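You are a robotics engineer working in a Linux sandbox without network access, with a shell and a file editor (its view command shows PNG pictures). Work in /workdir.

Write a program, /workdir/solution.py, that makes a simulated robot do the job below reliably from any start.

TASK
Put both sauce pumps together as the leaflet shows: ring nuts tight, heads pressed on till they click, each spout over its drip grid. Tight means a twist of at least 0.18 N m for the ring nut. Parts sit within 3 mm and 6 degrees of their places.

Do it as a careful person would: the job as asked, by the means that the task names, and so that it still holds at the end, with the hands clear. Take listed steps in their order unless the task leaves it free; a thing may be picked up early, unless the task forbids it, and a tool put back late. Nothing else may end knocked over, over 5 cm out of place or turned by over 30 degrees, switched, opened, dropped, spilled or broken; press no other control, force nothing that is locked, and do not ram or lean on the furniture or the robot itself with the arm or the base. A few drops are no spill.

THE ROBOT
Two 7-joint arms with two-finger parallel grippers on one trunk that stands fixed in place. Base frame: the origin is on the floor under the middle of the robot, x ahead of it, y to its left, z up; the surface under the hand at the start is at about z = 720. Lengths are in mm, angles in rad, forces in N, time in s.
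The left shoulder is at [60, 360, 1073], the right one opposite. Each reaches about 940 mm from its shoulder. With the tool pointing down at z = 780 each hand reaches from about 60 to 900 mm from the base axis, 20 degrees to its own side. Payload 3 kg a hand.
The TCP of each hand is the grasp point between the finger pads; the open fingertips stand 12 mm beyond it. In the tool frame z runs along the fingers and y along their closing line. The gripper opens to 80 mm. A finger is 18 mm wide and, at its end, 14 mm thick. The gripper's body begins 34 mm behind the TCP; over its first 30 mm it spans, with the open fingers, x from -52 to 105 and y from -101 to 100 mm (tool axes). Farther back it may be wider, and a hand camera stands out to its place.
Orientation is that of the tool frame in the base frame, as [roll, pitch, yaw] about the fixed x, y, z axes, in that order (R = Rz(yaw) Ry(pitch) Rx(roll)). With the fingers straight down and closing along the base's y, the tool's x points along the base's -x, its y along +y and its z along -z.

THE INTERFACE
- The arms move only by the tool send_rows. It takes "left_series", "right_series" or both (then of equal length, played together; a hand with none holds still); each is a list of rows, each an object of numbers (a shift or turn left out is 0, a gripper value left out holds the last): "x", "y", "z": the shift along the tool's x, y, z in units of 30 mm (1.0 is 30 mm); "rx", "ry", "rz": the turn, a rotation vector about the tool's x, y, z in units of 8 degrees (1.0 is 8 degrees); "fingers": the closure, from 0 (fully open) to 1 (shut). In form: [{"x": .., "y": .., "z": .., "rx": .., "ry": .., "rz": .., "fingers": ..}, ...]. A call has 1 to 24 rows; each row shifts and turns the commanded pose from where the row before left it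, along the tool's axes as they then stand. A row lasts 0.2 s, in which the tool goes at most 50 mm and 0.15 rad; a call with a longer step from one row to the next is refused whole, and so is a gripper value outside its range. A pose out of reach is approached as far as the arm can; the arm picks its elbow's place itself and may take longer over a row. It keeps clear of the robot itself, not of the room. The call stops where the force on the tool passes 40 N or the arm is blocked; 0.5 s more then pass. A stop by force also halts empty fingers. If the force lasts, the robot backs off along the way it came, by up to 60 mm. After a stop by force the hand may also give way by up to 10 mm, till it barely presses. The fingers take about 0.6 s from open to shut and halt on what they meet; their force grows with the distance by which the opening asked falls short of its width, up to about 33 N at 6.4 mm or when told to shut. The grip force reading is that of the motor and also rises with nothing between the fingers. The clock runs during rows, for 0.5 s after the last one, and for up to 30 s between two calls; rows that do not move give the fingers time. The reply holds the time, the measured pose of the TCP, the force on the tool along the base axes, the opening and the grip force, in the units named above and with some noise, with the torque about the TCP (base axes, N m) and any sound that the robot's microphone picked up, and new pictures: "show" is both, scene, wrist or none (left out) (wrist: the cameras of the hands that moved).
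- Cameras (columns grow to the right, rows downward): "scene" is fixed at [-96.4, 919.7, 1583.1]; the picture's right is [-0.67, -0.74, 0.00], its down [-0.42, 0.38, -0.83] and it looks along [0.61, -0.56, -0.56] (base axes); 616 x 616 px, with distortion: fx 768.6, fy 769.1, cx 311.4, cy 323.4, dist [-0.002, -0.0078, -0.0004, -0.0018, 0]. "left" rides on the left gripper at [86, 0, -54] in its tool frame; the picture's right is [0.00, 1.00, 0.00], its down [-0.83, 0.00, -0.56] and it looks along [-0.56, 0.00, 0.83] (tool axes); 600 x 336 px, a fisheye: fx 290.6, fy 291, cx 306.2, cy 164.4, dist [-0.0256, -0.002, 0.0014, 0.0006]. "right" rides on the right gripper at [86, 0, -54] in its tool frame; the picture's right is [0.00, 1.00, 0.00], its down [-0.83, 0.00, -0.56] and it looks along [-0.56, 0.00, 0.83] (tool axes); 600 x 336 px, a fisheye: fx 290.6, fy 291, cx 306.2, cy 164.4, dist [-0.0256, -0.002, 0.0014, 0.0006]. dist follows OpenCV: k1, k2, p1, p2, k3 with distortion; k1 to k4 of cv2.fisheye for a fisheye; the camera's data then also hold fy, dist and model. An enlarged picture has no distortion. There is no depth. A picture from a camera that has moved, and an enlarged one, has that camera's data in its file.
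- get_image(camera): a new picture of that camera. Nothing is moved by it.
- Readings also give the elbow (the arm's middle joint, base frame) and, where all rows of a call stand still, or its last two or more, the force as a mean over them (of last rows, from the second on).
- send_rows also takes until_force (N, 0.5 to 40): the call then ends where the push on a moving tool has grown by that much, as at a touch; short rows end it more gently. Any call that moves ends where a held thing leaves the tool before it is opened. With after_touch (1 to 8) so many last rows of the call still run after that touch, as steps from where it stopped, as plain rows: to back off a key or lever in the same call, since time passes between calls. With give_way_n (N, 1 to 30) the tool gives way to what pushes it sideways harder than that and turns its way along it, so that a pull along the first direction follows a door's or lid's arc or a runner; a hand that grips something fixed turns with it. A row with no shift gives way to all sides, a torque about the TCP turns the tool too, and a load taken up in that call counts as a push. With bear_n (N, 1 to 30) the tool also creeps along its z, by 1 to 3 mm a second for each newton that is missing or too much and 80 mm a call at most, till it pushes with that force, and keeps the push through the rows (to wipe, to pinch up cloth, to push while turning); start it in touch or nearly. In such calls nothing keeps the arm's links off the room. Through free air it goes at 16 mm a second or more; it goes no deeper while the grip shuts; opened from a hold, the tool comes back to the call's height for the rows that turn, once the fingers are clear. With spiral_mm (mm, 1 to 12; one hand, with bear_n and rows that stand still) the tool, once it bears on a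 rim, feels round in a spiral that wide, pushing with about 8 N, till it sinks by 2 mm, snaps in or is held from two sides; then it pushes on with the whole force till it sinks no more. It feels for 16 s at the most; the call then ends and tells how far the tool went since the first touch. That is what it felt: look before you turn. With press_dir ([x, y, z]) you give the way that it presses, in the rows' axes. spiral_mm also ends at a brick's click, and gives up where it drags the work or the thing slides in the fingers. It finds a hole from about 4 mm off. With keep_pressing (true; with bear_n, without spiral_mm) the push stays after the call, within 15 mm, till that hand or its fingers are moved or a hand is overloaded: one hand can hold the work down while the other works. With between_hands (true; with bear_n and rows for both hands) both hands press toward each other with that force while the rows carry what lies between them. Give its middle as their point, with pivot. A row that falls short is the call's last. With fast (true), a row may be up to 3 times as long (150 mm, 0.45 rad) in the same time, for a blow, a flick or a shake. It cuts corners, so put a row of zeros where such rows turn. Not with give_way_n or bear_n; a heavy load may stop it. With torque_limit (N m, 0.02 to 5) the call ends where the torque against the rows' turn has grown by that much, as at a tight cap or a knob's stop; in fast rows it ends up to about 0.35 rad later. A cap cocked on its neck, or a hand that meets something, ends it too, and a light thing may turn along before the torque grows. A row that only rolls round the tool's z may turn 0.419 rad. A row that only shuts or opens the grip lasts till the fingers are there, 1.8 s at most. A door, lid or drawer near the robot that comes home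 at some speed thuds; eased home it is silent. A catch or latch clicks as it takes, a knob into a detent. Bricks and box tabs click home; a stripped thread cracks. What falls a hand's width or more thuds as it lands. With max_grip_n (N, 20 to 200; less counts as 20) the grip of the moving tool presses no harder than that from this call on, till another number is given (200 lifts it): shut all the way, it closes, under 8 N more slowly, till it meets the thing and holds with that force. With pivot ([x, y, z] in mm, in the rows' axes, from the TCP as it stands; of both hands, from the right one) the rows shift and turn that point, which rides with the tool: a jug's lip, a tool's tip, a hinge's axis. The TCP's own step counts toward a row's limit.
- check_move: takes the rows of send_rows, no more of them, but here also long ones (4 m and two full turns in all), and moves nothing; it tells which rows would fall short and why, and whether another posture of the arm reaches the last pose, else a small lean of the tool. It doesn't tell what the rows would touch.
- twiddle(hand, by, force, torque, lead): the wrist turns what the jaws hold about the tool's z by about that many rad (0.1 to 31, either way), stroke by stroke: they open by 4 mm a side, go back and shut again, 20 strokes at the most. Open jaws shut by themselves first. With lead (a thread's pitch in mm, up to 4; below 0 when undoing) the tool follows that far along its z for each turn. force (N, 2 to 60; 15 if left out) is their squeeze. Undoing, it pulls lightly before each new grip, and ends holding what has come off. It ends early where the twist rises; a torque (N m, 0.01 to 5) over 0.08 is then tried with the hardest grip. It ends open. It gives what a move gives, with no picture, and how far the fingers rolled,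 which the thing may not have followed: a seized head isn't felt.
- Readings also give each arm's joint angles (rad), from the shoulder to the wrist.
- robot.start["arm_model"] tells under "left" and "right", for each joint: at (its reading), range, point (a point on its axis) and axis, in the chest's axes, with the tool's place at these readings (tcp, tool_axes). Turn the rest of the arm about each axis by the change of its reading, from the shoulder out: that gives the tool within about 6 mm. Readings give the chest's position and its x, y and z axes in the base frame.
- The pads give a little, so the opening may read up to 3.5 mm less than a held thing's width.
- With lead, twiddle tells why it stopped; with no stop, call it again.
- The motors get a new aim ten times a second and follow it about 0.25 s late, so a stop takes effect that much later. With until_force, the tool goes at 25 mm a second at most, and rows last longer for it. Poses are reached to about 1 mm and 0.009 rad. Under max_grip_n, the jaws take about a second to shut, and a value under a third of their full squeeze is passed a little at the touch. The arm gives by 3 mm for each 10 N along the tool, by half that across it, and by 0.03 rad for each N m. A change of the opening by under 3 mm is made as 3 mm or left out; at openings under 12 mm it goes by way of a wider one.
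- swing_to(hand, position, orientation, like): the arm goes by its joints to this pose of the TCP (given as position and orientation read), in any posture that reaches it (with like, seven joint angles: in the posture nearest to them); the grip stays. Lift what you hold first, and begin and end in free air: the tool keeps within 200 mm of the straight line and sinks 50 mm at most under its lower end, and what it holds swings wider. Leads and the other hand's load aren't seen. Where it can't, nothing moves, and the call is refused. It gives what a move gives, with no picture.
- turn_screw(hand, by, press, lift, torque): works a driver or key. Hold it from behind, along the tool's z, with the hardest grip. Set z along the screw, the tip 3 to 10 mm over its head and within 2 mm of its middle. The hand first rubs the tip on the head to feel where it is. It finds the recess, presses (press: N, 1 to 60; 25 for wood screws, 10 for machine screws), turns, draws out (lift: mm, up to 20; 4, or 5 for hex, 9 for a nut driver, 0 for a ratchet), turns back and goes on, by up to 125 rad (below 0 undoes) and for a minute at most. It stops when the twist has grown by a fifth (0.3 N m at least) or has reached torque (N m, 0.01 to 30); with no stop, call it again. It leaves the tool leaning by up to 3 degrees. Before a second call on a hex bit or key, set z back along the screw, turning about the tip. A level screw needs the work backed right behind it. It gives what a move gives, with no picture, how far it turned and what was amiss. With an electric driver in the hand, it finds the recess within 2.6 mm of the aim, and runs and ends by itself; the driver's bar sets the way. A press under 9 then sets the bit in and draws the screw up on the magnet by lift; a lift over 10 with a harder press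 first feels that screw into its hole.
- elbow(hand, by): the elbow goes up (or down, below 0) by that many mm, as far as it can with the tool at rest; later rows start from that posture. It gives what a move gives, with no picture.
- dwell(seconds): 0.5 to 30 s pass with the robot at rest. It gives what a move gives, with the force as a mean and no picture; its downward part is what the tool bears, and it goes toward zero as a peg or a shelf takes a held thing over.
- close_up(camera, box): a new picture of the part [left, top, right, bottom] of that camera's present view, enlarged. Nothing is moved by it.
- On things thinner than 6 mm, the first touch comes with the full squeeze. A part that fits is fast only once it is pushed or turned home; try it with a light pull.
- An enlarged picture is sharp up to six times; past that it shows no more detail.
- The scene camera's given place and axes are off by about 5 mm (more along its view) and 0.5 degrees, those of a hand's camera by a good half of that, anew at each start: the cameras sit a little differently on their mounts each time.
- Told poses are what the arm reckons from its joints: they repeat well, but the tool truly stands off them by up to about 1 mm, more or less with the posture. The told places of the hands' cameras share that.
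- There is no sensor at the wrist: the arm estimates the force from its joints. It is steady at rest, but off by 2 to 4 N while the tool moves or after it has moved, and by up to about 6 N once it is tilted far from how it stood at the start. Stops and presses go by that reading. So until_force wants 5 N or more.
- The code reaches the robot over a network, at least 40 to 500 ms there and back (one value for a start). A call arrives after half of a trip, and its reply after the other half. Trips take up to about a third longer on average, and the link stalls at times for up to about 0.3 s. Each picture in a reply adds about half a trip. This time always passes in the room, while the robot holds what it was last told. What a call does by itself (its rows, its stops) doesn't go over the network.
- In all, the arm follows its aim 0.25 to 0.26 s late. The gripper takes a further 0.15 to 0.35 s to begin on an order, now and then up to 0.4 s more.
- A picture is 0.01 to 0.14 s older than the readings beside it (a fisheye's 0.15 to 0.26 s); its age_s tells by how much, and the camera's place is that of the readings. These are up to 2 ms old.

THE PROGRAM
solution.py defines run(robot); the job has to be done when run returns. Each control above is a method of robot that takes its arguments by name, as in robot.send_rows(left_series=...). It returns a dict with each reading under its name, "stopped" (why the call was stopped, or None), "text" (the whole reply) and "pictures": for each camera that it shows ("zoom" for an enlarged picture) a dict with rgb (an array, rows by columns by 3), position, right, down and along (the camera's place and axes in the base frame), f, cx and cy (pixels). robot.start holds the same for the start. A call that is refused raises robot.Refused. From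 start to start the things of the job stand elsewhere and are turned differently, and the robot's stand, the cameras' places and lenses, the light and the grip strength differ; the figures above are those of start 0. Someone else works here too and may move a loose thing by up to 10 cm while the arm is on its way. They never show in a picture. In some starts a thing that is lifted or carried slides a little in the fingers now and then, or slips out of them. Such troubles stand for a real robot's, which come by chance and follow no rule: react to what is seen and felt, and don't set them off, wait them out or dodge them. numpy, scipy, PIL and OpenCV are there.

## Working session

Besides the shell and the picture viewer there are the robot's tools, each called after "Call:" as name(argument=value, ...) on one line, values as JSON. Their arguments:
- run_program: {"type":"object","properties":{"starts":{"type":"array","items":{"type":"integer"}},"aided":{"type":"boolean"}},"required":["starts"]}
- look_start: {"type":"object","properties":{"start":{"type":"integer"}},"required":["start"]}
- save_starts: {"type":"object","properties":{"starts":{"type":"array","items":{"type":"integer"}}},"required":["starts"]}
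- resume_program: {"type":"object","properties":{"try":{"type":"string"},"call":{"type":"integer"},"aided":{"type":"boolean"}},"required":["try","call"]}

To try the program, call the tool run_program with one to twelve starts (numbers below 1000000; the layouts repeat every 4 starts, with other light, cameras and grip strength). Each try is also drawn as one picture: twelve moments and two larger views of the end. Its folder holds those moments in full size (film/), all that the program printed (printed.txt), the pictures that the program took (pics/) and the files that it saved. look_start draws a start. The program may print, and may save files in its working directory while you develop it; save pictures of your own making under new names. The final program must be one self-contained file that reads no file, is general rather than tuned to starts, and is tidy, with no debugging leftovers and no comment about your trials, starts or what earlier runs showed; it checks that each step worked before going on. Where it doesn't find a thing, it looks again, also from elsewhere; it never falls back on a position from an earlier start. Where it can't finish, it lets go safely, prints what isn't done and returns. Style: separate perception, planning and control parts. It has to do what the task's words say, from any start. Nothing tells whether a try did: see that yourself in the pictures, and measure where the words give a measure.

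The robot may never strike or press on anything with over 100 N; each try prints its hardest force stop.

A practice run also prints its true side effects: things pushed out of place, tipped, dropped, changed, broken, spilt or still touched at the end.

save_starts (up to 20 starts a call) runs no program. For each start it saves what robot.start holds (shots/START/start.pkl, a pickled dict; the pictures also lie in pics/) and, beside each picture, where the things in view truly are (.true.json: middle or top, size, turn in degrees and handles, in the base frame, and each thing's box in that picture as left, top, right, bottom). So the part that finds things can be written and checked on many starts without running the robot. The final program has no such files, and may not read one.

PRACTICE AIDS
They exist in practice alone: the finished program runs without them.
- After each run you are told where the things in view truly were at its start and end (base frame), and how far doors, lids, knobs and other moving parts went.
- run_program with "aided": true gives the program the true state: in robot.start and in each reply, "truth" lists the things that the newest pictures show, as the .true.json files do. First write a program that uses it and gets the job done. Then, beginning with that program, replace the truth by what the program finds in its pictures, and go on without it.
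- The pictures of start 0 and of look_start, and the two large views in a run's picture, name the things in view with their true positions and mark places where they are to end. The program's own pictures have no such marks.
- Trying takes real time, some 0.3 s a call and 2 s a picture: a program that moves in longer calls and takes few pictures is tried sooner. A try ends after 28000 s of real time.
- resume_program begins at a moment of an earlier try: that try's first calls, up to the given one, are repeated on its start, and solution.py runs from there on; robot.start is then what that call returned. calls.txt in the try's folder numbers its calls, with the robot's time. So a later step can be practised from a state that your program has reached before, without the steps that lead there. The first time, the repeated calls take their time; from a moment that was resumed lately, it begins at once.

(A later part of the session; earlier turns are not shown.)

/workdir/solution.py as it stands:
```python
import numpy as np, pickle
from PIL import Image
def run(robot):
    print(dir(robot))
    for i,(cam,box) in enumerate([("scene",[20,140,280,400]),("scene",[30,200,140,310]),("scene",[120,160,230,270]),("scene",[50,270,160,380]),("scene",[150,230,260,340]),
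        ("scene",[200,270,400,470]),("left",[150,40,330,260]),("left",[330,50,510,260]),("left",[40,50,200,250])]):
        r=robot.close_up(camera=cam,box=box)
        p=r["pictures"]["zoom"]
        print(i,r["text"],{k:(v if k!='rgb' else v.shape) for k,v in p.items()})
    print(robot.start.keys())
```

View /workdir/runs/003_start0/pics/001_zoom.png

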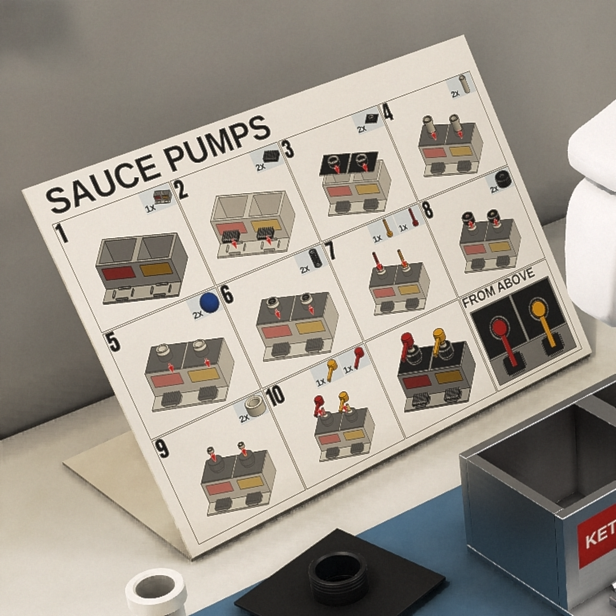

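View /workdir/runs/003_start0/pics/002_zoom.png

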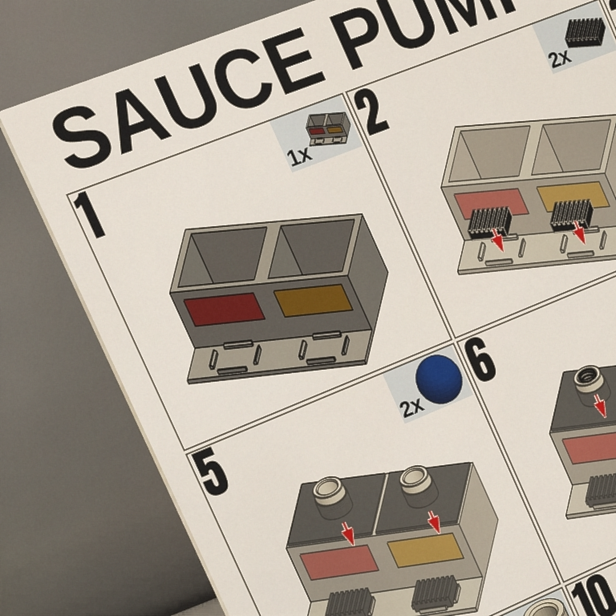

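View /workdir/runs/003_start0/pics/003_zoom.png

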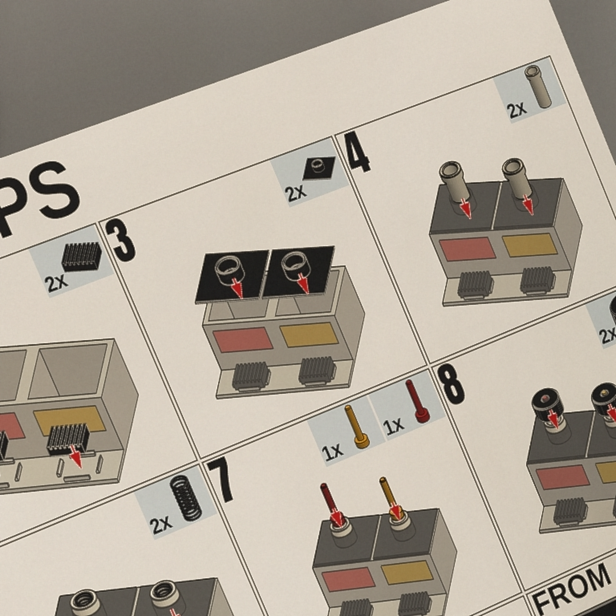

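View /workdir/runs/003_start0/pics/004_zoom.png

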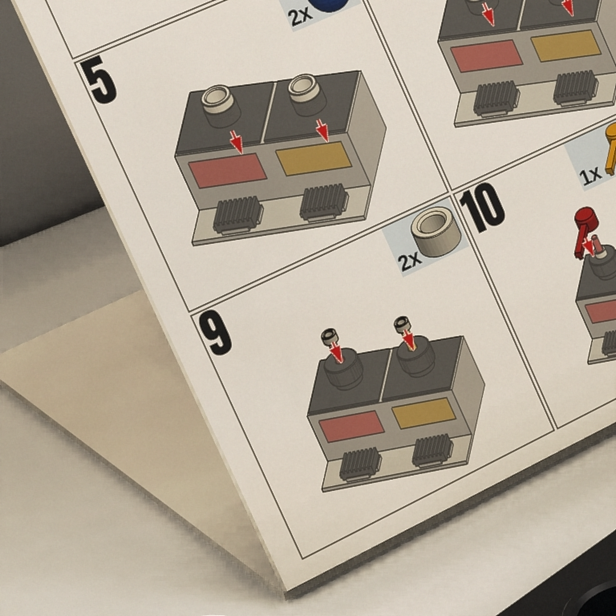

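View /workdir/runs/003_start0/pics/005_zoom.png

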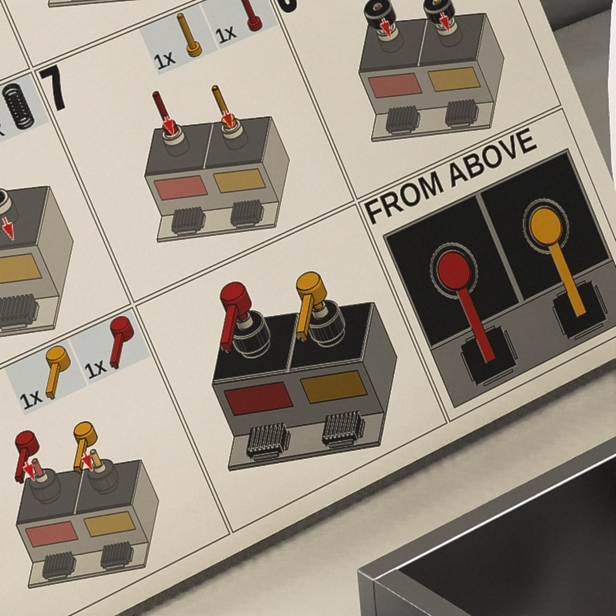

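View /workdir/runs/003_start0/pics/007_zoom.png

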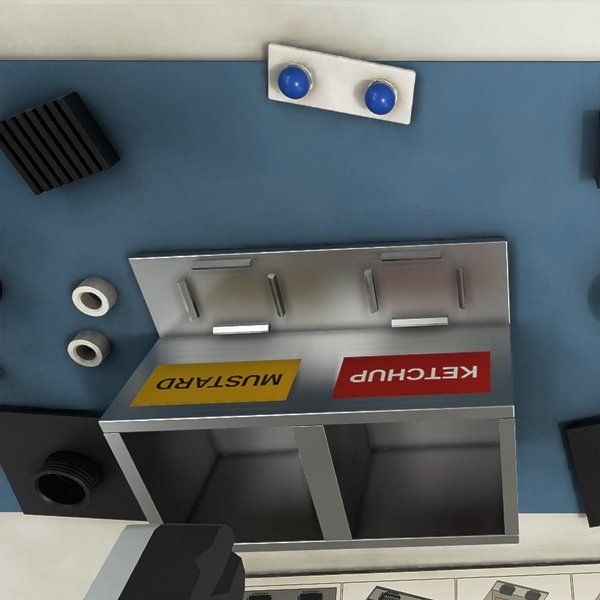

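View /workdir/runs/003_start0/film.png

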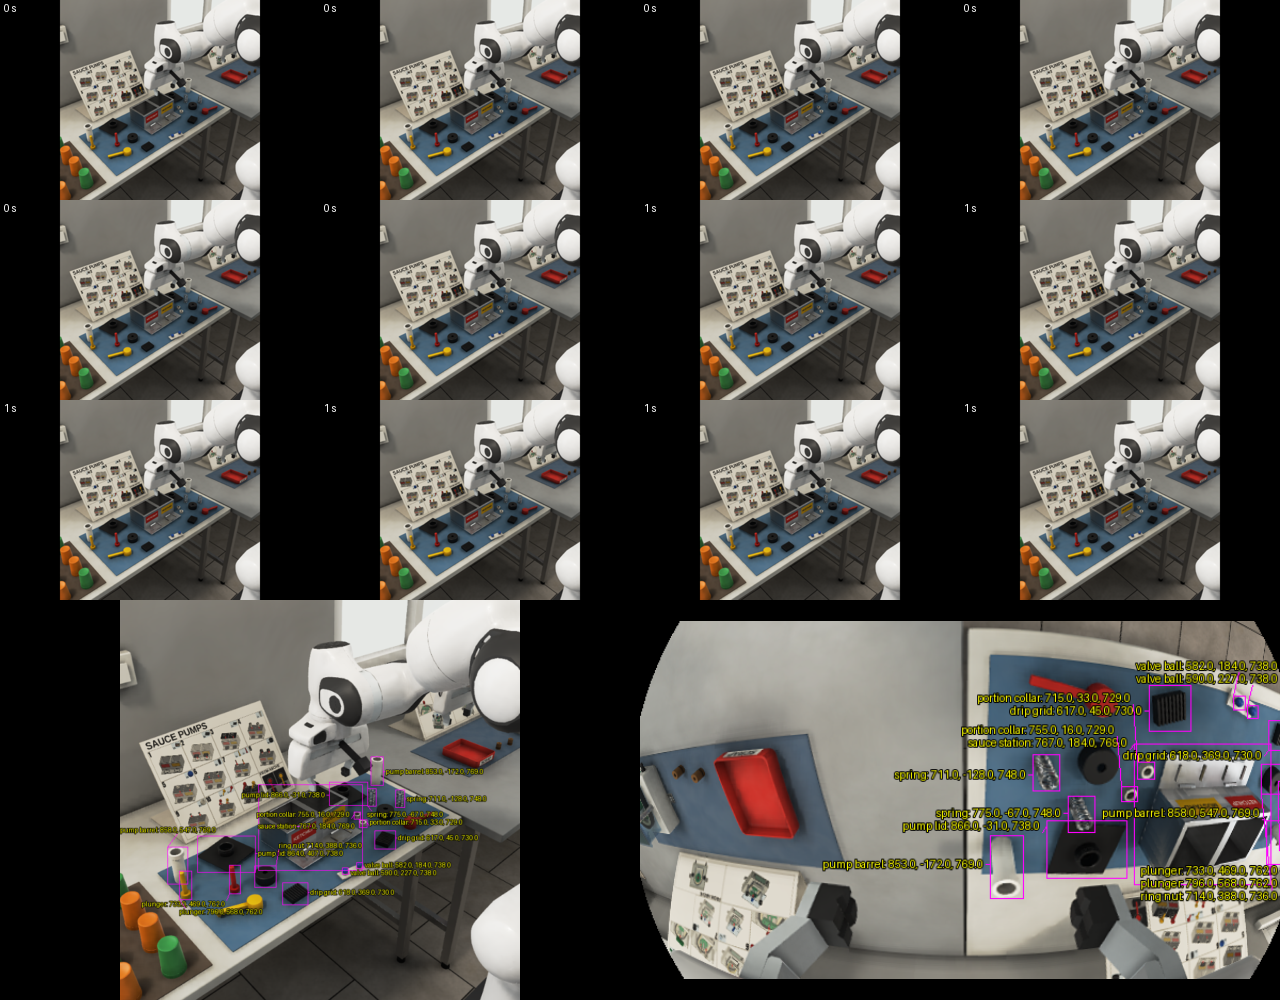

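```bash
mkdir -p /workdir/dev; cd /workdir/dev; cat > lib0.py <<'E'
import numpy as np, pickle, math, time, os
from scipy.spatial.transform import Rotation as Rot
np.set_printoptions(precision=2,suppress=True,linewidth=150)
DOWN=np.diag([-1.,1,-1])
def rz(a): return Rot.from_euler('z',a,degrees=True).as_matrix()
def ry(a): return Rot.from_euler('y',a,degrees=True).as_matrix()
def rx(a): return Rot.from_euler('x',a,degrees=True).as_matrix()
def tool(yaw=0,tilt=0,roll=0): return rz(yaw)@ry(-tilt)@rx(roll)@DOWN
class Bot:
    def __init__(s,robot):
        s.r=robot; s.last=robot.start; s.n=0; s.log=[]
    def pose(s,h):
        return np.array(s.last[h+'_position'],float),Rot.from_euler('xyz',s.last[h+'_orientation']).as_matrix()
    def call(s,name,**k):
        r=getattr(s.r,name)(**k); s.n+=1
        if 'left_position' in r or 'right_position' in r: s.last={**s.last,**r}
        return r
    def rows(s,h,p,R,step=40,turn=0.13,fingers=None,n=None):
        p0,R0=s.pose(h); p=np.array(p,float)
        rv=Rot.from_matrix(R0.T@R).as_rotvec()
        n=n or max(1,int(math.ceil(max(np.linalg.norm(p-p0)/step,np.linalg.norm(rv)/turn))))
        out=[]
        for i in range(n):
            Ri=R0@Rot.from_rotvec(rv*i/n).as_matrix()
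            d=Ri.T@(p-p0)/n/30; w=np.degrees(rv/n)/8
            row=dict(x=d[0],y=d[1],z=d[2],rx=w[0],ry=w[1],rz=w[2])
            if fingers is not None: row['fingers']=fingers
            out.append({k:float(v) for k,v in row.items()})
        return out
    def move(s,h,p,R=None,step=40,fingers=None,v=True,**k):
        if R is None: R=s.pose(h)[1]
        rows=s.rows(h,p,R,step,fingers=fingers)
        for i in range(0,len(rows),24):
            r=s.call('send_rows',**{h+'_series':rows[i:i+24]},**k)
            if r['stopped']: break
        q,Q=s.pose(h)
        if v: print(s.n,'move',h,np.array(p),'err',q-np.array(p),np.degrees(Rot.from_matrix(Q@R.T).as_rotvec()),'F',r[h+'_contact_force'],'w',r[h+'_grip_width'],r['stopped'],'t',r['time'],s.extra(r))
        return r
    def extra(s,r):
        keys=('time','left_','right_','chest')
        return ' | '.join(l for l in r['text'].split('\n') if not l.startswith(keys))
    def grip(s,h,w,**k):
        r=s.call('send_rows',**{h+'_series':[dict(fingers=float(np.clip(1-w/80,0,1)))]},**k)
        print(s.n,'grip',h,w,'->',r[h+'_grip_width'],r[h+'_grasp_force'],'F',r[h+'_contact_force'],r['stopped'],s.extra(r))
        return r
    def pic(s,cam):
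        r=s.call('get_image',camera=cam); s.keep(r,cam); return r['pictures'][cam]
    def keep(s,r,cam):
        d=dict(n=s.n,cam=cam,pic=list(r['pictures'].values())[0],truth=r.get('truth'),state={k:v for k,v in s.last.items() if k not in('pictures','truth','text')})
        pickle.dump(d,open(f'v{s.n:03d}.pkl','wb'))
    def zoom(s,cam,box):
        r=s.call('close_up',camera=cam,box=[int(round(b)) for b in box]); s.keep(r,cam); return r['pictures']['zoom']
    def px(s,h,X):
        if h=='scene':
            c=s.r.start['pictures']['scene']; d=np.array(X)-c['position']; v=np.array([c['right'],c['down'],c['along']])@d
            return np.array([c['cx']+c['f']*v[0]/v[2],c['cy']+c['f']*v[1]/v[2]]),np.linalg.norm(v)/c['f']
        p,R=s.pose(h); C=p+R@[86,0,-54]; A=np.array([[0,1,0],[-.8274,0,-.5616],[-.5616,0,.8274]])@R.T
        v=A@(np.array(X)-C); r=math.hypot(v[0],v[1]); th=math.atan2(r,v[2]); td=th*(1-.0256*th*th)
        return np.array([306+290.6*td*v[0]/r,164+290.6*td*v[1]/r]),np.linalg.norm(v)/290.6
    def zoom_at(s,h,X,size):
        u,mm=s.px(h,X); w=max(size/mm/2,50)
        return s.zoom(h,[u[0]-w,u[1]-w,u[0]+w,u[1]+w])
    def view(s,h,X,dist,yaw=0,tilt=0,**k):
        R=tool(yaw,tilt); al=R@[-.5616,0,.8274]
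        p=np.array(X)-al*dist-R@[86,0,-54]
        return s.move(h,p,R,**k)
E
cat > ex1.py <<'E'
def run(robot):
    print(os.getcwd())
    b=Bot(robot)
    print(robot.start['truth'] if 'truth' in robot.start else None)
    # repeatability
    p,R=b.pose('left')
    for i in range(2):
        r=robot.send_rows(left_series=[{}]); print(r['text'])
    b.move('left',p+[0,0,-50],tool(0,0))
    b.move('left',p+[50,-80,-50],tool(30,10))
    b.move('left',p+[50,-80,-50],tool(30,10))
    b.move('left',[600,150,1000],tool(0,0),fingers=0.6)
    # right hand looks at left hand
    b.move('right',[600,-200,1020],tool(90,50))
    b.pic('right'); b.zoom_at('right',[600,150,1050],330); b.zoom_at('right',[600,150,1020],200)
    b.zoom_at('scene',[600,150,1050],300)
    b.move('left',[600,150,1000],tool(-90,0))
    b.zoom_at('right',[600,150,1050],330);b.zoom_at('right',[600,150,1020],200)
    b.zoom_at('scene',[600,150,1050],300)
    b.move('left',[600,150,1000],tool(90,0),fingers=0)
    b.zoom_at('right',[600,150,1050],330)
    b.zoom_at('scene',[600,150,1050],300)
    b.move('left',[600,250,1000],tool(0,0))
    b.move('right',[600,-200,1020],tool(0,0))
    for name,X,s in [('lid',[864,407,738],150),('barrel',[858,547,769],130),('plunger',[733,469,762],110),('nut',[714,388,736],80),('head',[660,480,735],140),('grid',[618,369,730],80),('ball',[586,205,738],100)]:
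        b.view('left',X,250,0,10); b.zoom_at('left',X,s)
    b.pic('left')
    b.move('left',[600,350,1000],tool(0,0))
    for name,X,s in [('spring',[711,-128,748],90),('collar',[735,25,729],80),('head',[620,-100,735],140),('barrel',[853,-172,769],130)]:
        b.view('right',X,250,0,10); b.zoom_at('right',X,s)
    r=b.call('get_image',camera='right'); print(r.get('truth'))
E
cat lib0.py ex1.py > ../solution.py
```

```text
(no output)
```

Call:
run_program(starts=[0], aided=true)

```text
start 0: the program crashed; ended at 10 s after 9 calls; force stops 0; side effects: none; picture: runs/004_start0/film.png
truly, at the start (base frame, mm): sauce station middle [767.0, 184.0, 769.0], turned -87.0 degrees; drip grid middle [618.0, 369.0, 730.0], turned -89.0 degrees; pump lid middle [864.0, 407.0, 738.0], turned -76.0 degrees; pump barrel middle [858.0, 547.0, 769.0], turned -106.0 degrees; valve ball middle [590.0, 227.0, 738.0], turned -100.0 degrees; spring middle [775.0, -67.0, 748.0], turned -104.0 degrees; plunger middle [733.0, 469.0, 762.0], turned -91.0 degrees; portion collar middle [755.0, 16.0, 729.0], turned -83.0 degrees; drip grid middle [617.0, 45.0, 730.0], turned -71.0 degrees; pump lid middle [866.0, -31.0, 738.0], turned -95.0 degrees; pump barrel middle [853.0, -172.0, 769.0], turned -101.0 degrees; valve ball middle [582.0, 184.0, 738.0], turned -100.0 degrees; spring middle [711.0, -128.0, 748.0], turned -108.0 degrees; plunger middle [796.0, 568.0, 762.0], turned -99.0 degrees; portion collar middle [715.0, 33.0, 729.0], turned -85.0 degrees; ring nut middle [714.0, 388.0, 736.0], turned -116.0 degrees
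truly, at the end (base frame, mm): sauce station middle [767.0, 184.0, 769.0], turned -87.0 degrees; drip grid middle [618.0, 369.0, 730.0], turned -89.0 degrees; pump lid middle [864.0, 407.0, 738.0], turned -76.0 degrees; pump barrel middle [858.0, 547.0, 769.0], turned -106.0 degrees; valve ball middle [590.0, 227.0, 738.0], turned -100.0 degrees; spring middle [775.0, -67.0, 748.0], turned -104.0 degrees; plunger middle [733.0, 469.0, 762.0], turned -91.0 degrees; portion collar middle [755.0, 16.0, 729.0], turned -83.0 degrees; drip grid middle [617.0, 45.0, 730.0], turned -71.0 degrees; pump lid middle [866.0, -31.0, 738.0], turned -95.0 degrees; pump barrel middle [853.0, -172.0, 769.0], turned -101.0 degrees; valve ball middle [582.0, 184.0, 738.0], turned -100.0 degrees; spring middle [711.0, -128.0, 748.0], turned -108.0 degrees; plunger middle [796.0, 568.0, 762.0], turned -99.0 degrees; portion collar middle [715.0, 33.0, 729.0], turned -85.0 degrees; ring nut middle [714.0, 388.0, 736.0], turned -116.0 degrees
9, 0.038, 2.173, 0.0, 0.977, 0.143]
left_elbow: [138.9, 347.9, 1389.8]
right_position: [616.5, -226.1, 1022.8]
right_orientation: [3.141, 0.002, -3.142]
right_contact_force: [0.0, 0.0, 0.0]
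right_mean force: [0.0, 0.01, -0.01]
right_moment: [-0.01, -0.03, -0.01]
right_grip_width: 79.9
right_grasp_force: 0.0
right_joint angles: [0.147, 0.12, 0.091, 2.046, -0.014, 0.974, 0.246]
right_elbow: [177.0, -335.2, 1376.9]
left joints allow a turn about the tool's z of: [3.665, -1.92]
chest position: [-0.1, -0.1, 1073.0]
chest axes: [[1.0, 0.0, 0.0], [0.0, 1.0, 0.0], [0.0, 0.0, 1.0]]
1 move left [586.6 283.8 986.6] err [ 0.1  0.1 -0.4] [ 0.02 -0.   -0.03] F [-0.1, 1.1, -0.6] w 79.9 None t 3.0 left joints allow a turn about the tool's z of: [3.665, -1.92]
2 move left [636.6 203.8 986.6] err [-0.2  0.1 -0.4] [0.07 0.28 0.15] F [-3.6, 1.4, -0.1] w 79.9 None t 4.5 left joints allow a turn about the tool's z of: [4.712, -1.047]
3 move left [636.6 203.8 986.6] err [-0.6  0.1  0.9] [-0.34 -0.16 -0.07] F [-3.7, 1.5, -0.7] w 79.9 None t 5.3 left joints allow a turn about the tool's z of: [4.712, -1.047]
4 move left [ 600  150 1000] err [ 0.7  0.3 -1. ] [ 0.09 -0.17 -0.09] F [1.4, 1.5, 1.2] w 31.7 None t 6.8 left joints allow a turn about the tool's z of: [4.014, -1.745]
5 move right [ 600 -200 1020] err [-0.4  0.   0.2] [ 0.31 -0.06  0.15] F [0.2, -0.4, -0.8] w 79.9 None t 10.2 right joints allow a turn about the tool's z of: [4.189, -1.396]
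Traceback (most recent call last):
  File "solution.py", line 81, in run
    b.pic('right'); b.zoom_at('right',[600,150,1050],330); b.zoom_at('right',[600,150,1020],200)
                    ~~~~~~~~~^^^^^^^^^^^^^^^^^^^^^^^^^^^^
  File "solution.py", line 62, in zoom_at
    return s.zoom(h,[u[0]-w,u[1]-w,u[0]+w,u[1]+w])
           ~~~~~~^^^^^^^^^^^^^^^^^^^^^^^^^^^^^^^^^
  File "solution.py", line 52, in zoom
    r=s.call('close_up',camera=cam,box=[int(round(b)) for b in box]); s.keep(r,cam); return r['pictures']['zoom']
  File "solution.py", line 15, in call
    r=getattr(s.r,name)(**k); s.n+=1
Refused: 338 is not a number from 0 to 336
```

```bash
cd /workdir/dev; python3 - <<'E'
s=open('lib0.py').read()
s=s.replace("""        return s.zoom(h,[u[0]-w,u[1]-w,u[0]+w,u[1]+w])""","""        W,H=(616,616) if h=='scene' else (600,336); w=min(w,H/2); u=np.clip(u,w,[W-w,H-w])
        return s.zoom(h,[u[0]-w,u[1]-w,u[0]+w,u[1]+w])""")
open('lib0.py','w').write(s)
s=open('ex1.py').read()
s=s.replace("    print(robot.start['truth'] if 'truth' in robot.start else None)\n","").replace("; print(r['text'])","").replace("; print(r.get('truth'))","; b.keep(r,'right'); print('\\n'*3)")
open('ex1.py','w').write(s)
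E
cat lib0.py ex1.py > ../solution.py; head -c 300 ../runs/004_start0/printed.txt; ls ../runs/004_start0
```

```text
/workdir/runs/004_start0
[{'name': 'sauce station', 'centre': [767.0, 184.0, 769.0], 'size': [232.0, 174.0, 92.0], 'yaw': -87.0, 'tilt': 0, 'foot_top_z': [723.0, 815.0]}, {'name': 'drip grid', 'centre': [618.0, 369.0, 730.0], 'size': [50.0, 40.0, 15.0], 'yaw': -89.0, 'tilt': 0, 'foot_top_z': [723.0,calls.txt
film
film.png
pics
printed.txt
solution.py
v006.pkl
```

Call:
run_program(starts=[0], aided=true)

```text
start 0: the program ran to its end; ended at 40 s after 46 calls; force stops 0; side effects: none; picture: runs/005_start0/film.png
truly, at the start (base frame, mm): sauce station middle [767.0, 184.0, 769.0], turned -87.0 degrees; drip grid middle [618.0, 369.0, 730.0], turned -89.0 degrees; pump lid middle [864.0, 407.0, 738.0], turned -76.0 degrees; pump barrel middle [858.0, 547.0, 769.0], turned -106.0 degrees; valve ball middle [590.0, 227.0, 738.0], turned -100.0 degrees; spring middle [775.0, -67.0, 748.0], turned -104.0 degrees; plunger middle [733.0, 469.0, 762.0], turned -91.0 degrees; portion collar middle [755.0, 16.0, 729.0], turned -83.0 degrees; drip grid middle [617.0, 45.0, 730.0], turned -71.0 degrees; pump lid middle [866.0, -31.0, 738.0], turned -95.0 degrees; pump barrel middle [853.0, -172.0, 769.0], turned -101.0 degrees; valve ball middle [582.0, 184.0, 738.0], turned -100.0 degrees; spring middle [711.0, -128.0, 748.0], turned -108.0 degrees; plunger middle [796.0, 568.0, 762.0], turned -99.0 degrees; portion collar middle [715.0, 33.0, 729.0], turned -85.0 degrees; ring nut middle [714.0, 388.0, 736.0], turned -116.0 degrees
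truly, at the end (base frame, mm): sauce station middle [767.0, 184.0, 769.0], turned -87.0 degrees; drip grid middle [618.0, 369.0, 730.0], turned -89.0 degrees; pump lid middle [864.0, 407.0, 738.0], turned -76.0 degrees; pump barrel middle [858.0, 547.0, 769.0], turned -106.0 degrees; valve ball middle [590.0, 227.0, 738.0], turned -100.0 degrees; spring middle [775.0, -67.0, 748.0], turned -104.0 degrees; plunger middle [733.0, 469.0, 762.0], turned -91.0 degrees; portion collar middle [755.0, 16.0, 729.0], turned -83.0 degrees; drip grid middle [617.0, 45.0, 730.0], turned -71.0 degrees; pump lid middle [866.0, -31.0, 738.0], turned -95.0 degrees; pump barrel middle [853.0, -172.0, 769.0], turned -101.0 degrees; valve ball middle [582.0, 184.0, 738.0], turned -100.0 degrees; spring middle [711.0, -128.0, 748.0], turned -108.0 degrees; plunger middle [796.0, 568.0, 762.0], turned -99.0 degrees; portion collar middle [715.0, 33.0, 729.0], turned -85.0 degrees; ring nut middle [714.0, 388.0, 736.0], turned -116.0 degrees
36  7.82 85.29] F [-1.3, 1.9, 0.6] w 79.9 None t 30.0 left hand out of reach, approached as far as the arm can: row 1 (row 1: joint 2, 7 at its end (1 is at the shoulder); short by 21.0 mm and 0.122 rad) | left joints allow a turn about the tool's z of: [0.0, -5.585]
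28 move left [579.88 480.   876.08] err [  16.22 -321.1   122.52] [-7.32  7.77 85.29] F [-1.9, 0.3, 0.1] w 79.9 None t 31.0 left hand out of reach, approached as far as the arm can: row 1 (row 1: joint 7 at its end (1 is at the shoulder); short by 27.0 mm and 0.122 rad) | left joints allow a turn about the tool's z of: [0.0, -5.76]
30 move left [537.88 369.   871.08] err [  57.52 -209.5   126.72] [-7.36  7.82 85.29] F [-2.1, 0.8, -0.3] w 79.9 None t 31.8 left hand out of reach, approached as far as the arm can: row 1 (row 1: joint 2, 7 at its end (1 is at the shoulder); short by 20.0 mm and 0.122 rad) | left joints allow a turn about the tool's z of: [0.0, -5.585]
32 move left [505.88 205.   879.08] err [ 88.02 -44.7  119.02] [-7.46  7.73 85.28] F [-2.0, 0.2, -0.4] w 79.9 None t 32.7 left hand out of reach, approached as far as the arm can: row 1 (row 1: joint 2, 7 at its end (1 is at the shoulder); short by 12.0 mm and 0.122 rad) | left joints allow a turn about the tool's z of: [0.0, -5.585]
35 move left [ 600  350 1000] err [  -6.7 -189.    -2.1] [ 0.1  -0.25 85.52] F [-1.8, 0.4, -0.6] w 79.9 None t 33.6 left hand out of reach, approached as far as the arm can: row 1 (row 1: joint 2, 7 at its end (1 is at the shoulder); short by 16.0 mm and 0.122 rad) | left joints allow a turn about the tool's z of: [0.0, -5.585]
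36 move right [ 630.88 -128.    889.08] err [-0.78  1.2   0.12] [-0.09  0.09  0.08] F [-2.1, 0.8, 0.3] w 79.9 None t 35.0 right joints allow a turn about the tool's z of: [2.269, -4.712]
38 move right [654.88  25.   870.08] err [ -2.78 -15.9    1.92] [-0.09  0.09  0.19] F [-1.1, 0.4, -0.8] w 79.9 None t 36.5 right hand out of reach, approached as far as the arm can: row 4 (row 4: the arm would meet the other arm; short by 16.0 mm and 0.0 rad) | right joints allow a turn about the tool's z of: [1.745, -1.571]
40 move right [ 539.88 -100.    876.08] err [-0.58 -0.2  -0.58] [ 0.09 -0.14  0.22] F [-0.2, -0.2, 0.4] w 79.9 None t 38.0 right joints allow a turn about the tool's z of: [2.269, -4.887]
42 move right [ 772.88 -172.    910.08] err [ 0.52 -1.3  -0.08] [ 0.09  0.2  -0.19] F [-1.4, 0.5, 0.0] w 79.9 None t 40.0 right joints allow a turn about the tool's z of: [2.094, -4.363]
```

```bash
cd /workdir/dev; cut -c1-330 ../runs/005_start0/printed.txt | head -20; cat > mont.py <<'E'
import sys,glob,cv2,numpy as np
def montage(files,out,cols=3,size=420,labels=None):
    ims=[]
    for i,f in enumerate(files):
        im=cv2.imread(f) if isinstance(f,str) else f
        s=size/max(im.shape[:2]); im=cv2.resize(im,None,fx=s,fy=s,interpolation=cv2.INTER_AREA if s<1 else cv2.INTER_CUBIC)
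        c=np.zeros((size,size,3),np.uint8); c[:im.shape[0],:im.shape[1]]=im[:size,:size]
        t=labels[i] if labels else (f.split('/')[-1][:-4] if isinstance(f,str) else str(i))
        cv2.putText(c,t,(3,14),0,.45,(0,0,0),3); cv2.putText(c,t,(3,14),0,.45,(0,255,255),1); ims.append(c)
    while len(ims)%cols: ims.append(np.zeros_like(ims[0]))
    cv2.imwrite(out,np.vstack([np.hstack(ims[i:i+cols]) for i in range(0,len(ims),cols)]))
if __name__=='__main__':
    run=glob.glob('/workdir/runs/%03d_*'%int(sys.argv[1]))[0]; cols=int(sys.argv[2]); size=int(sys.argv[3])
    fs=[]
    for a in sys.argv[4:]:
        fs+=sorted(glob.glob(f'{run}/pics/{int(a):03d}_*.png')) if a.isdigit() else sorted(glob.glob(f'{run}/{a}'))
    montage(fs,'/workdir/dev/m.png',cols,size)
E
ls ../runs/005_start0/pics | grep png | tr '\n' ' '
```

```text
/workdir/runs/005_start0
1 move left [586.6 283.8 986.6] err [-0.3  0.  -0.7] [ 0.02 -0.   -0.03] F [-0.1, 1.0, -0.9] w 79.9 None t 3.0 left joints allow a turn about the tool's z of: [3.665, -1.92]
2 move left [636.6 203.8 986.6] err [0.1 0.  0.2] [0.03 0.12 0.42] F [-4.0, 1.4, -0.1] w 79.9 None t 4.5 left joints allow a turn about the tool's z of: [4.712, -1.047]
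3 move left [636.6 203.8 986.6] err [ 0.  -0.5  0.2] [ 0.03  0.12 -0.16] F [-3.6, 0.9, -0.1] w 79.9 None t 5.3 left joints allow a turn about the tool's z of: [4.712, -1.222]
4 move left [ 600  150 1000] err [ 0.4  0.6 -0.7] [-0.21 -0.11 -0.21] F [1.5, 1.5, 1.2] w 31.7 None t 6.8 left joints allow a turn about the tool's z of: [4.014, -1.745]
5 move right [ 600 -200 1020] err [0.1 0.2 0.3] [-0.1  -0.13  0.12] F [0.1, 0.0, -1.0] w 79.9 None t 10.2 right joints allow a turn about the tool's z of: [4.189, -1.396]
10 move left [ 600  150 1000] err [-0.6 -0.3  0.3] [ 0.23  0.15 -0.22] F [0.5, 2.2, 0.9] w 31.7 None t 13.8 left joints allow a turn about the tool's z of: [2.443, -3.316]
15 move left [ 600  150 1000] err [-1.  -1.2  0. ] [-0.11 -0.02  0.22] F [-1.4, 1.6, 0.5] w 79.9 None t 21.3 left joints allow a turn about the tool's z of: [0.0, -6.283]
18 move left [ 600  250 1000] err [ -1.9 -95.4   0.5] [-0.24  0.21 85.52] F [-2.0, 0.6, -0.5] w 79.9 None t 22.6 left hand out of reach, approached as far as the arm can: row 2 (row 2: joint 2, 7 at its end (1 is at the shoulder); short by 7.0 mm and 0.122 rad) | left joints allow a turn about the tool's z of: [0.0, -5.585]
19 move right [ 600 -200 1020] err [-0.5 -0.9  1.1] [ 0.09 -0.11 -0.15] F [-1.4, 0.7, 0.3] w 79.9 None t 25.9 right joints allow a turn about the tool's z of: [1.745, -3.84]
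20 move left [783.88 407.   879.08] err [-185.08 -250.7   120.82] [-7.51  8.45 85.29] F [-1.2, 1.3, -0.3] w 79.9 None t 27.4 left hand out of reach, approached as far as the arm can: row 1 (row 1: joint 2, 7 at its end (1 is at the shoulder); short by 28.0 mm and 0.122 rad) | left joints allow a turn about the tool's z of: [0.0,
22 move left [777.88 547.   910.08] err [-178.88 -390.6    89.62] [-7.42  8.36 85.29] F [-1.4, 1.4, 0.0] w 79.9 None t 28.3 left hand out of reach, approached as far as the arm can: row 1 (row 1: joint 2, 7 at its end (1 is at the shoulder); short by 37.0 mm and 0.122 rad) | left joints allow a turn about the tool's z of: [0.0, 
24 move left [652.88 469.   903.08] err [ -55.18 -311.6    96.72] [-7.42  8.36 85.29] F [-1.7, 1.7, 1.0] w 79.9 None t 29.1 left hand out of reach, approached as far as the arm can: row 1 (row 1: joint 2, 7 at its end (1 is at the shoulder); short by 27.0 mm and 0.122 rad) | left joints allow a turn about the tool's z of: [0.0, 
26 move left [633.88 388.   877.08] err [ -37.08 -230.1   122.72] [-7.36  7.82 85.29] F [-1.3, 1.9, 0.6] w 79.9 None t 30.0 left hand out of reach, approached as far as the arm can: row 1 (row 1: joint 2, 7 at its end (1 is at the shoulder); short by 21.0 mm and 0.122 rad) | left joints allow a turn about the tool's z of: [0.0, 
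28 move left [579.88 480.   876.08] err [  16.22 -321.1   122.52] [-7.32  7.77 85.29] F [-1.9, 0.3, 0.1] w 79.9 None t 31.0 left hand out of reach, approached as far as the arm can: row 1 (row 1: joint 7 at its end (1 is at the shoulder); short by 27.0 mm and 0.122 rad) | left joints allow a turn about the tool's z of: [0.0, -5.
30 move left [537.88 369.   871.08] err [  57.52 -209.5   126.72] [-7.36  7.82 85.29] F [-2.1, 0.8, -0.3] w 79.9 None t 31.8 left hand out of reach, approached as far as the arm can: row 1 (row 1: joint 2, 7 at its end (1 is at the shoulder); short by 20.0 mm and 0.122 rad) | left joints allow a turn about the tool's z of: [0.0,
32 move left [505.88 205.   879.08] err [ 88.02 -44.7  119.02] [-7.46  7.73 85.28] F [-2.0, 0.2, -0.4] w 79.9 None t 32.7 left hand out of reach, approached as far as the arm can: row 1 (row 1: joint 2, 7 at its end (1 is at the shoulder); short by 12.0 mm and 0.122 rad) | left joints allow a turn about the tool's z of: [0.0, -5
35 move left [ 600  350 1000] err [  -6.7 -189.    -2.1] [ 0.1  -0.25 85.52] F [-1.8, 0.4, -0.6] w 79.9 None t 33.6 left hand out of reach, approached as far as the arm can: row 1 (row 1: joint 2, 7 at its end (1 is at the shoulder); short by 16.0 mm and 0.122 rad) | left joints allow a turn about the tool's z of: [0.0, -5.585]
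36 move right [ 630.88 -128.    889.08] err [-0.78  1.2   0.12] [-0.09  0.09  0.08] F [-2.1, 0.8, 0.3] w 79.9 None t 35.0 right joints allow a turn about the tool's z of: [2.269, -4.712]
38 move right [654.88  25.   870.08] err [ -2.78 -15.9    1.92] [-0.09  0.09  0.19] F [-1.1, 0.4, -0.8] w 79.9 None t 36.5 right hand out of reach, approached as far as the arm can: row 4 (row 4: the arm would meet the other arm; short by 16.0 mm and 0.0 rad) | right joints allow a turn about the tool's z of: [1.745, -1.571]
000_left.png 000_right.png 000_scene.png 009_right.png 010_zoom.png 012_zoom.png 013_zoom.png 015_zoom.png 016_zoom.png 017_zoom.png 021_zoom.png 022_zoom.png 027_zoom.png 029_zoom.png 031_zoom.png 033_zoom.png 036_zoom.png 038_zoom.png 040_zoom.png 041_left.png 044_zoom.png 047_zoom.png 049_zoom.png 051_zoom.png 052_right.png 
```

```bash
cd /workdir/dev; python3 mont.py 5 3 500 10 12 13 15 16 17
```

```text
(no output)
```

View /workdir/dev/m.png

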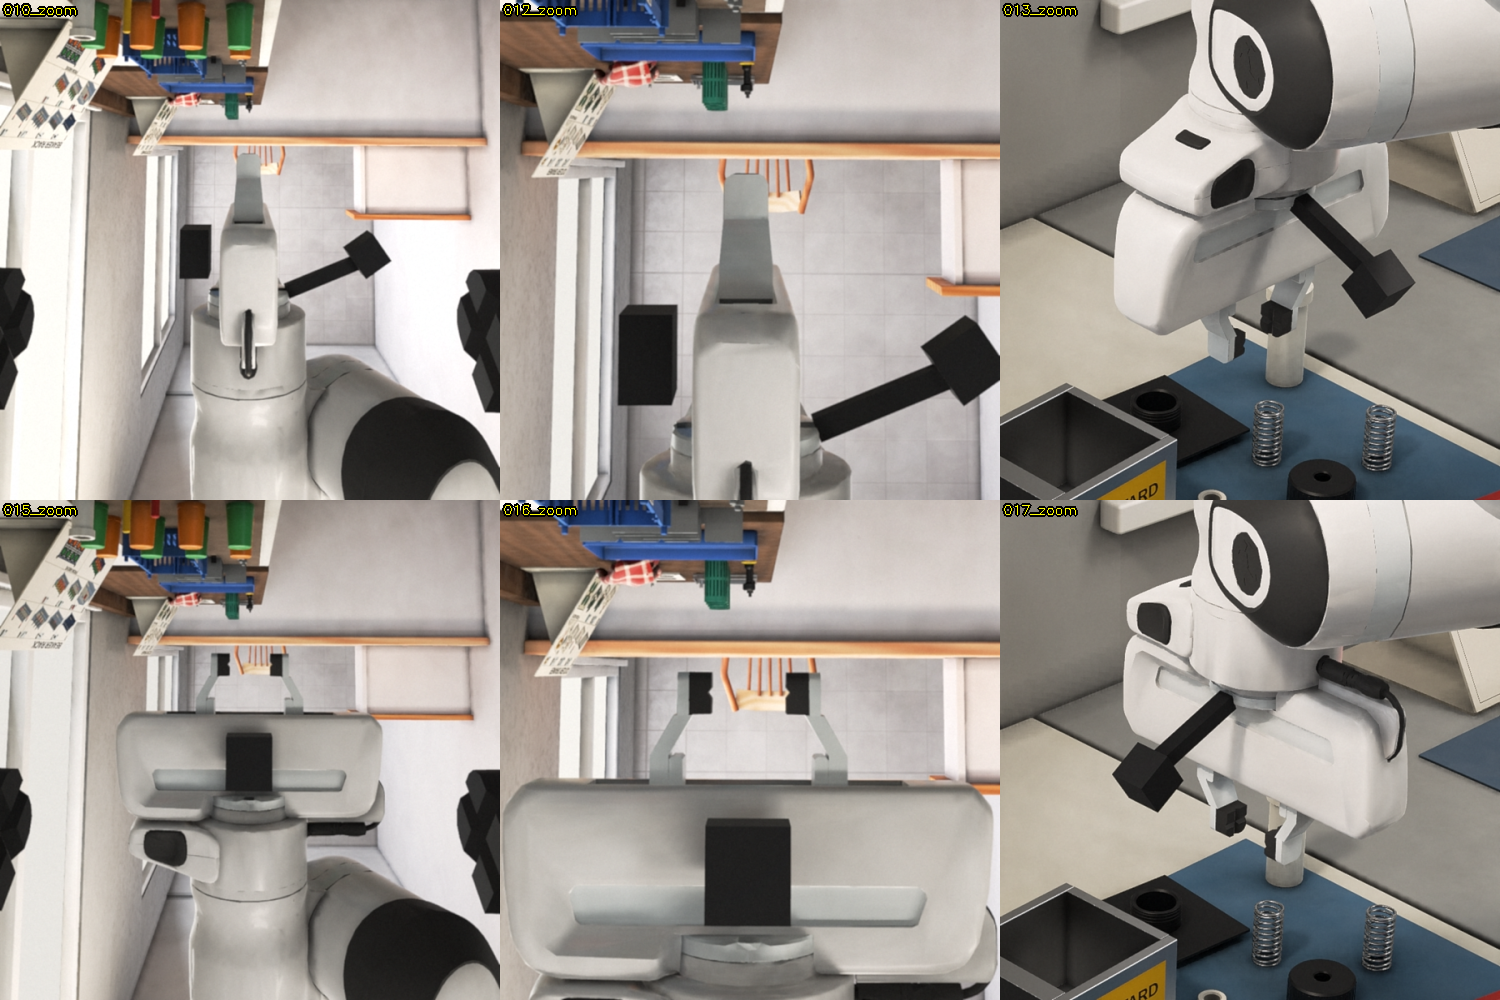

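```bash
cd /workdir/dev; ls ../runs/005_start0/*.pkl | xargs -n1 basename | tr '\n' ' '; cat > vis.py <<'E'
import pickle,numpy as np,cv2,glob
from scipy.spatial.transform import Rotation as Rot
np.set_printoptions(precision=2,suppress=True,linewidth=160)
def load(run,n): return pickle.load(open(glob.glob('/workdir/runs/%03d_*'%run)[0]+'/v%03d.pkl'%n,'rb'))
def proj(p,X):
    v=(np.asarray(X,float)-p['position'])@np.array([p['right'],p['down'],p['along']]).T
    return np.stack([p['cx']+p['f']*v[...,0]/v[...,2],p['cy']+p['f']*v[...,1]/v[...,2]],-1)
def rectify(p,o,ex,ey,rx,ry,s=4,grid=10):
    a=np.arange(rx[0],rx[1],1/s); b=np.arange(ry[0],ry[1],1/s); A,B=np.meshgrid(a,b)
    u=proj(p,np.asarray(o)+A[...,None]*np.asarray(ex)+B[...,None]*np.asarray(ey)).astype(np.float32)
    im=cv2.remap(p['rgb'][...,::-1].copy(),u[...,0],u[...,1],cv2.INTER_CUBIC)
    if grid:
      o=im.copy()
      for v in range(int(np.ceil(rx[0]/grid))*grid,int(rx[1]),grid):
        x=int((v-rx[0])*s); cv2.line(o,(x,0),(x,im.shape[0]),(0,0,255),1)
        if v%(2*grid)==0: cv2.putText(im,str(v),(x+1,10),0,.35,(0,0,255),1);cv2.putText(o,str(v),(x+1,10),0,.35,(0,0,255),1)
      for v in range(int(np.ceil(ry[0]/grid))*grid,int(ry[1]),grid):
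        y=int((v-ry[0])*s); cv2.line(o,(0,y),(im.shape[1],y),(0,0,255),1)
        if v%(2*grid)==0: cv2.putText(im,str(v),(0,y-1),0,.35,(0,0,255),1);cv2.putText(o,str(v),(0,y-1),0,.35,(0,0,255),1)
      im=cv2.addWeighted(im,.65,o,.35,0)
    return im
def pose(st,h): return np.array(st[h+'_position']),Rot.from_euler('xyz',st[h+'_orientation']).as_matrix()
E
python3 - <<'E'
from vis import *
a=load(5,7); p,R=pose(a['state'],'left'); i1=rectify(a['pic'],p,R[:,0],R[:,2],(-70,120),(-150,25),4)
a=load(5,12); p,R=pose(a['state'],'left'); i2=rectify(a['pic'],p,R[:,1],R[:,2],(-60,110),(-150,25),4)
cv2.imwrite('m.png',np.hstack([i1,i2]))
E
```

```text
v006.pkl v007.pkl v008.pkl v009.pkl v011.pkl v012.pkl v013.pkl v016.pkl v017.pkl v021.pkl v023.pkl v025.pkl v027.pkl v029.pkl v031.pkl v033.pkl v034.pkl v037.pkl v039.pkl v041.pkl v043.pkl v044.pkl 
```

View /workdir/dev/m.png

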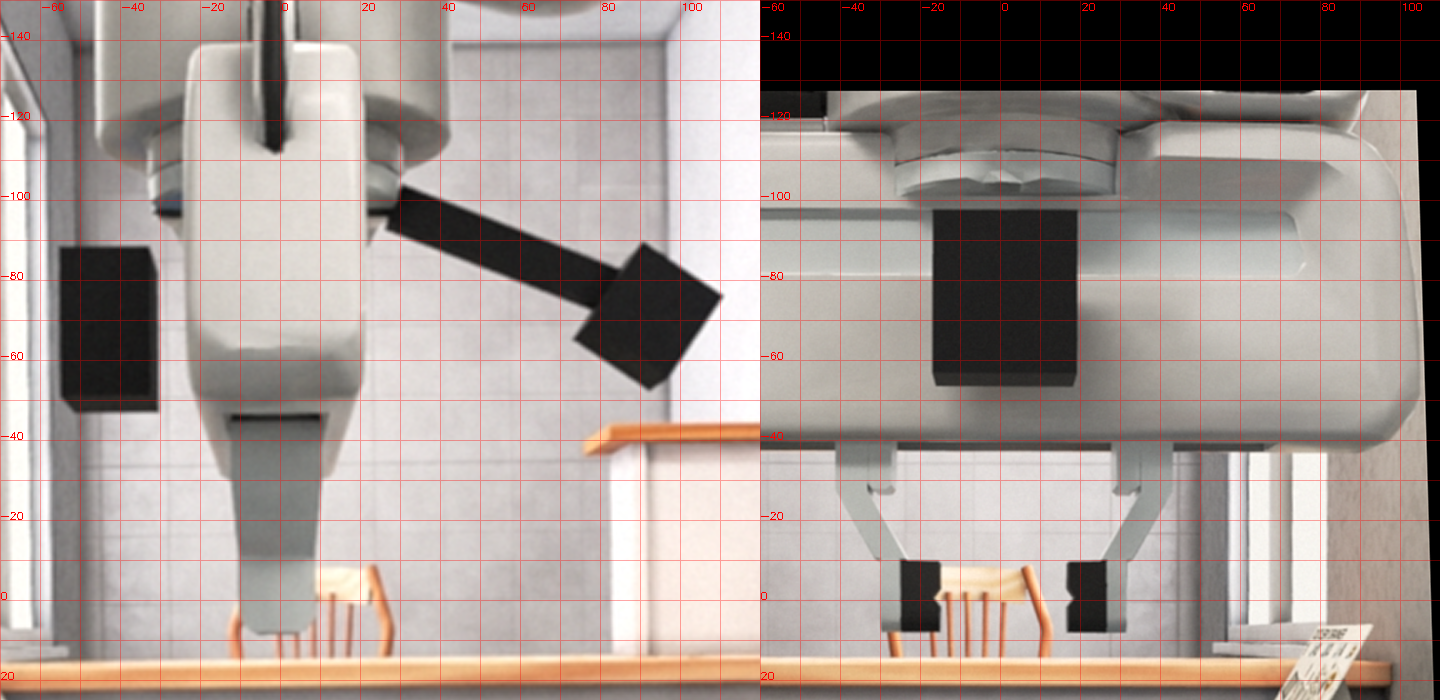

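```bash
cd /workdir/dev; python3 - <<'E'
s=open('lib0.py').read()
s=s.replace("if not l.startswith(keys))","if not l.startswith(keys) and 'joints allow' not in l)")
open('lib0.py','w').write(s)
E
cat > ex2.py <<'E'
def run(robot):
    b=Bot(robot)
    for tilt in (0,10,20,30,40,50):
      for z in (750,850,920):
        rows=b.rows('left',[700,240,z],tool(0,tilt),n=1)
        d=tool(0,tilt).T@[300/30,0,0]
        r=robot.check_move(left_series=rows+[dict(x=d[0],y=d[1],z=d[2])])
        print(tilt,z,r['text'][:300])
    print({k:v for k,v in r.items() if k!='truth'})
    for name,X,s in [('lid',[864,407,738],150),('barrel',[858,547,769],130),('plunger',[733,469,762],110),('nut',[714,388,736],80),('head',[660,480,735],140),('grid',[618,369,730],80),('ball',[586,205,738],100)]:
        b.view('left',X,230,0,5); b.zoom_at('left',X,s)
    b.pic('left')
    b.move('left',[700,200,960],tool(0,0))
    b.view('left',[767,184,790],330,0,-10); b.zoom_at('left',[767,184,790],300)
    b.zoom_at('left',[700,240,730],120)
    b.zoom_at('left',[800,240,815],150)
    b.move('left',[700,184,1000],tool(0,0))
    b.view('left',[767,184,790],330,0,25); b.zoom_at('left',[767,184,790],300)
    b.zoom_at('left',[700,240,730],120)
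    b.move('left',[600,400,1000],tool(0,0))
    # low side views
    for name,X,s in [('plunger',[733,469,762],100),('head',[660,480,735],120),('barrel',[858,547,769],120),('lid',[864,407,738],150)]:
        b.view('left',X,260,0,35); b.zoom_at('left',X,s)
    b.move('left',[600,400,1000],tool(0,0))
    for name,X,s in [('spring',[711,-128,748],70),('collar',[735,25,729],80),('head',[620,-100,735],140),('barrel',[853,-172,769],130)]:
        b.view('right',X,230,0,5); b.zoom_at('right',X,s)
    b.pic('right')
    print('\n'*3)
E
cat lib0.py ex2.py > ../solution.py
```

```text
(no output)
```

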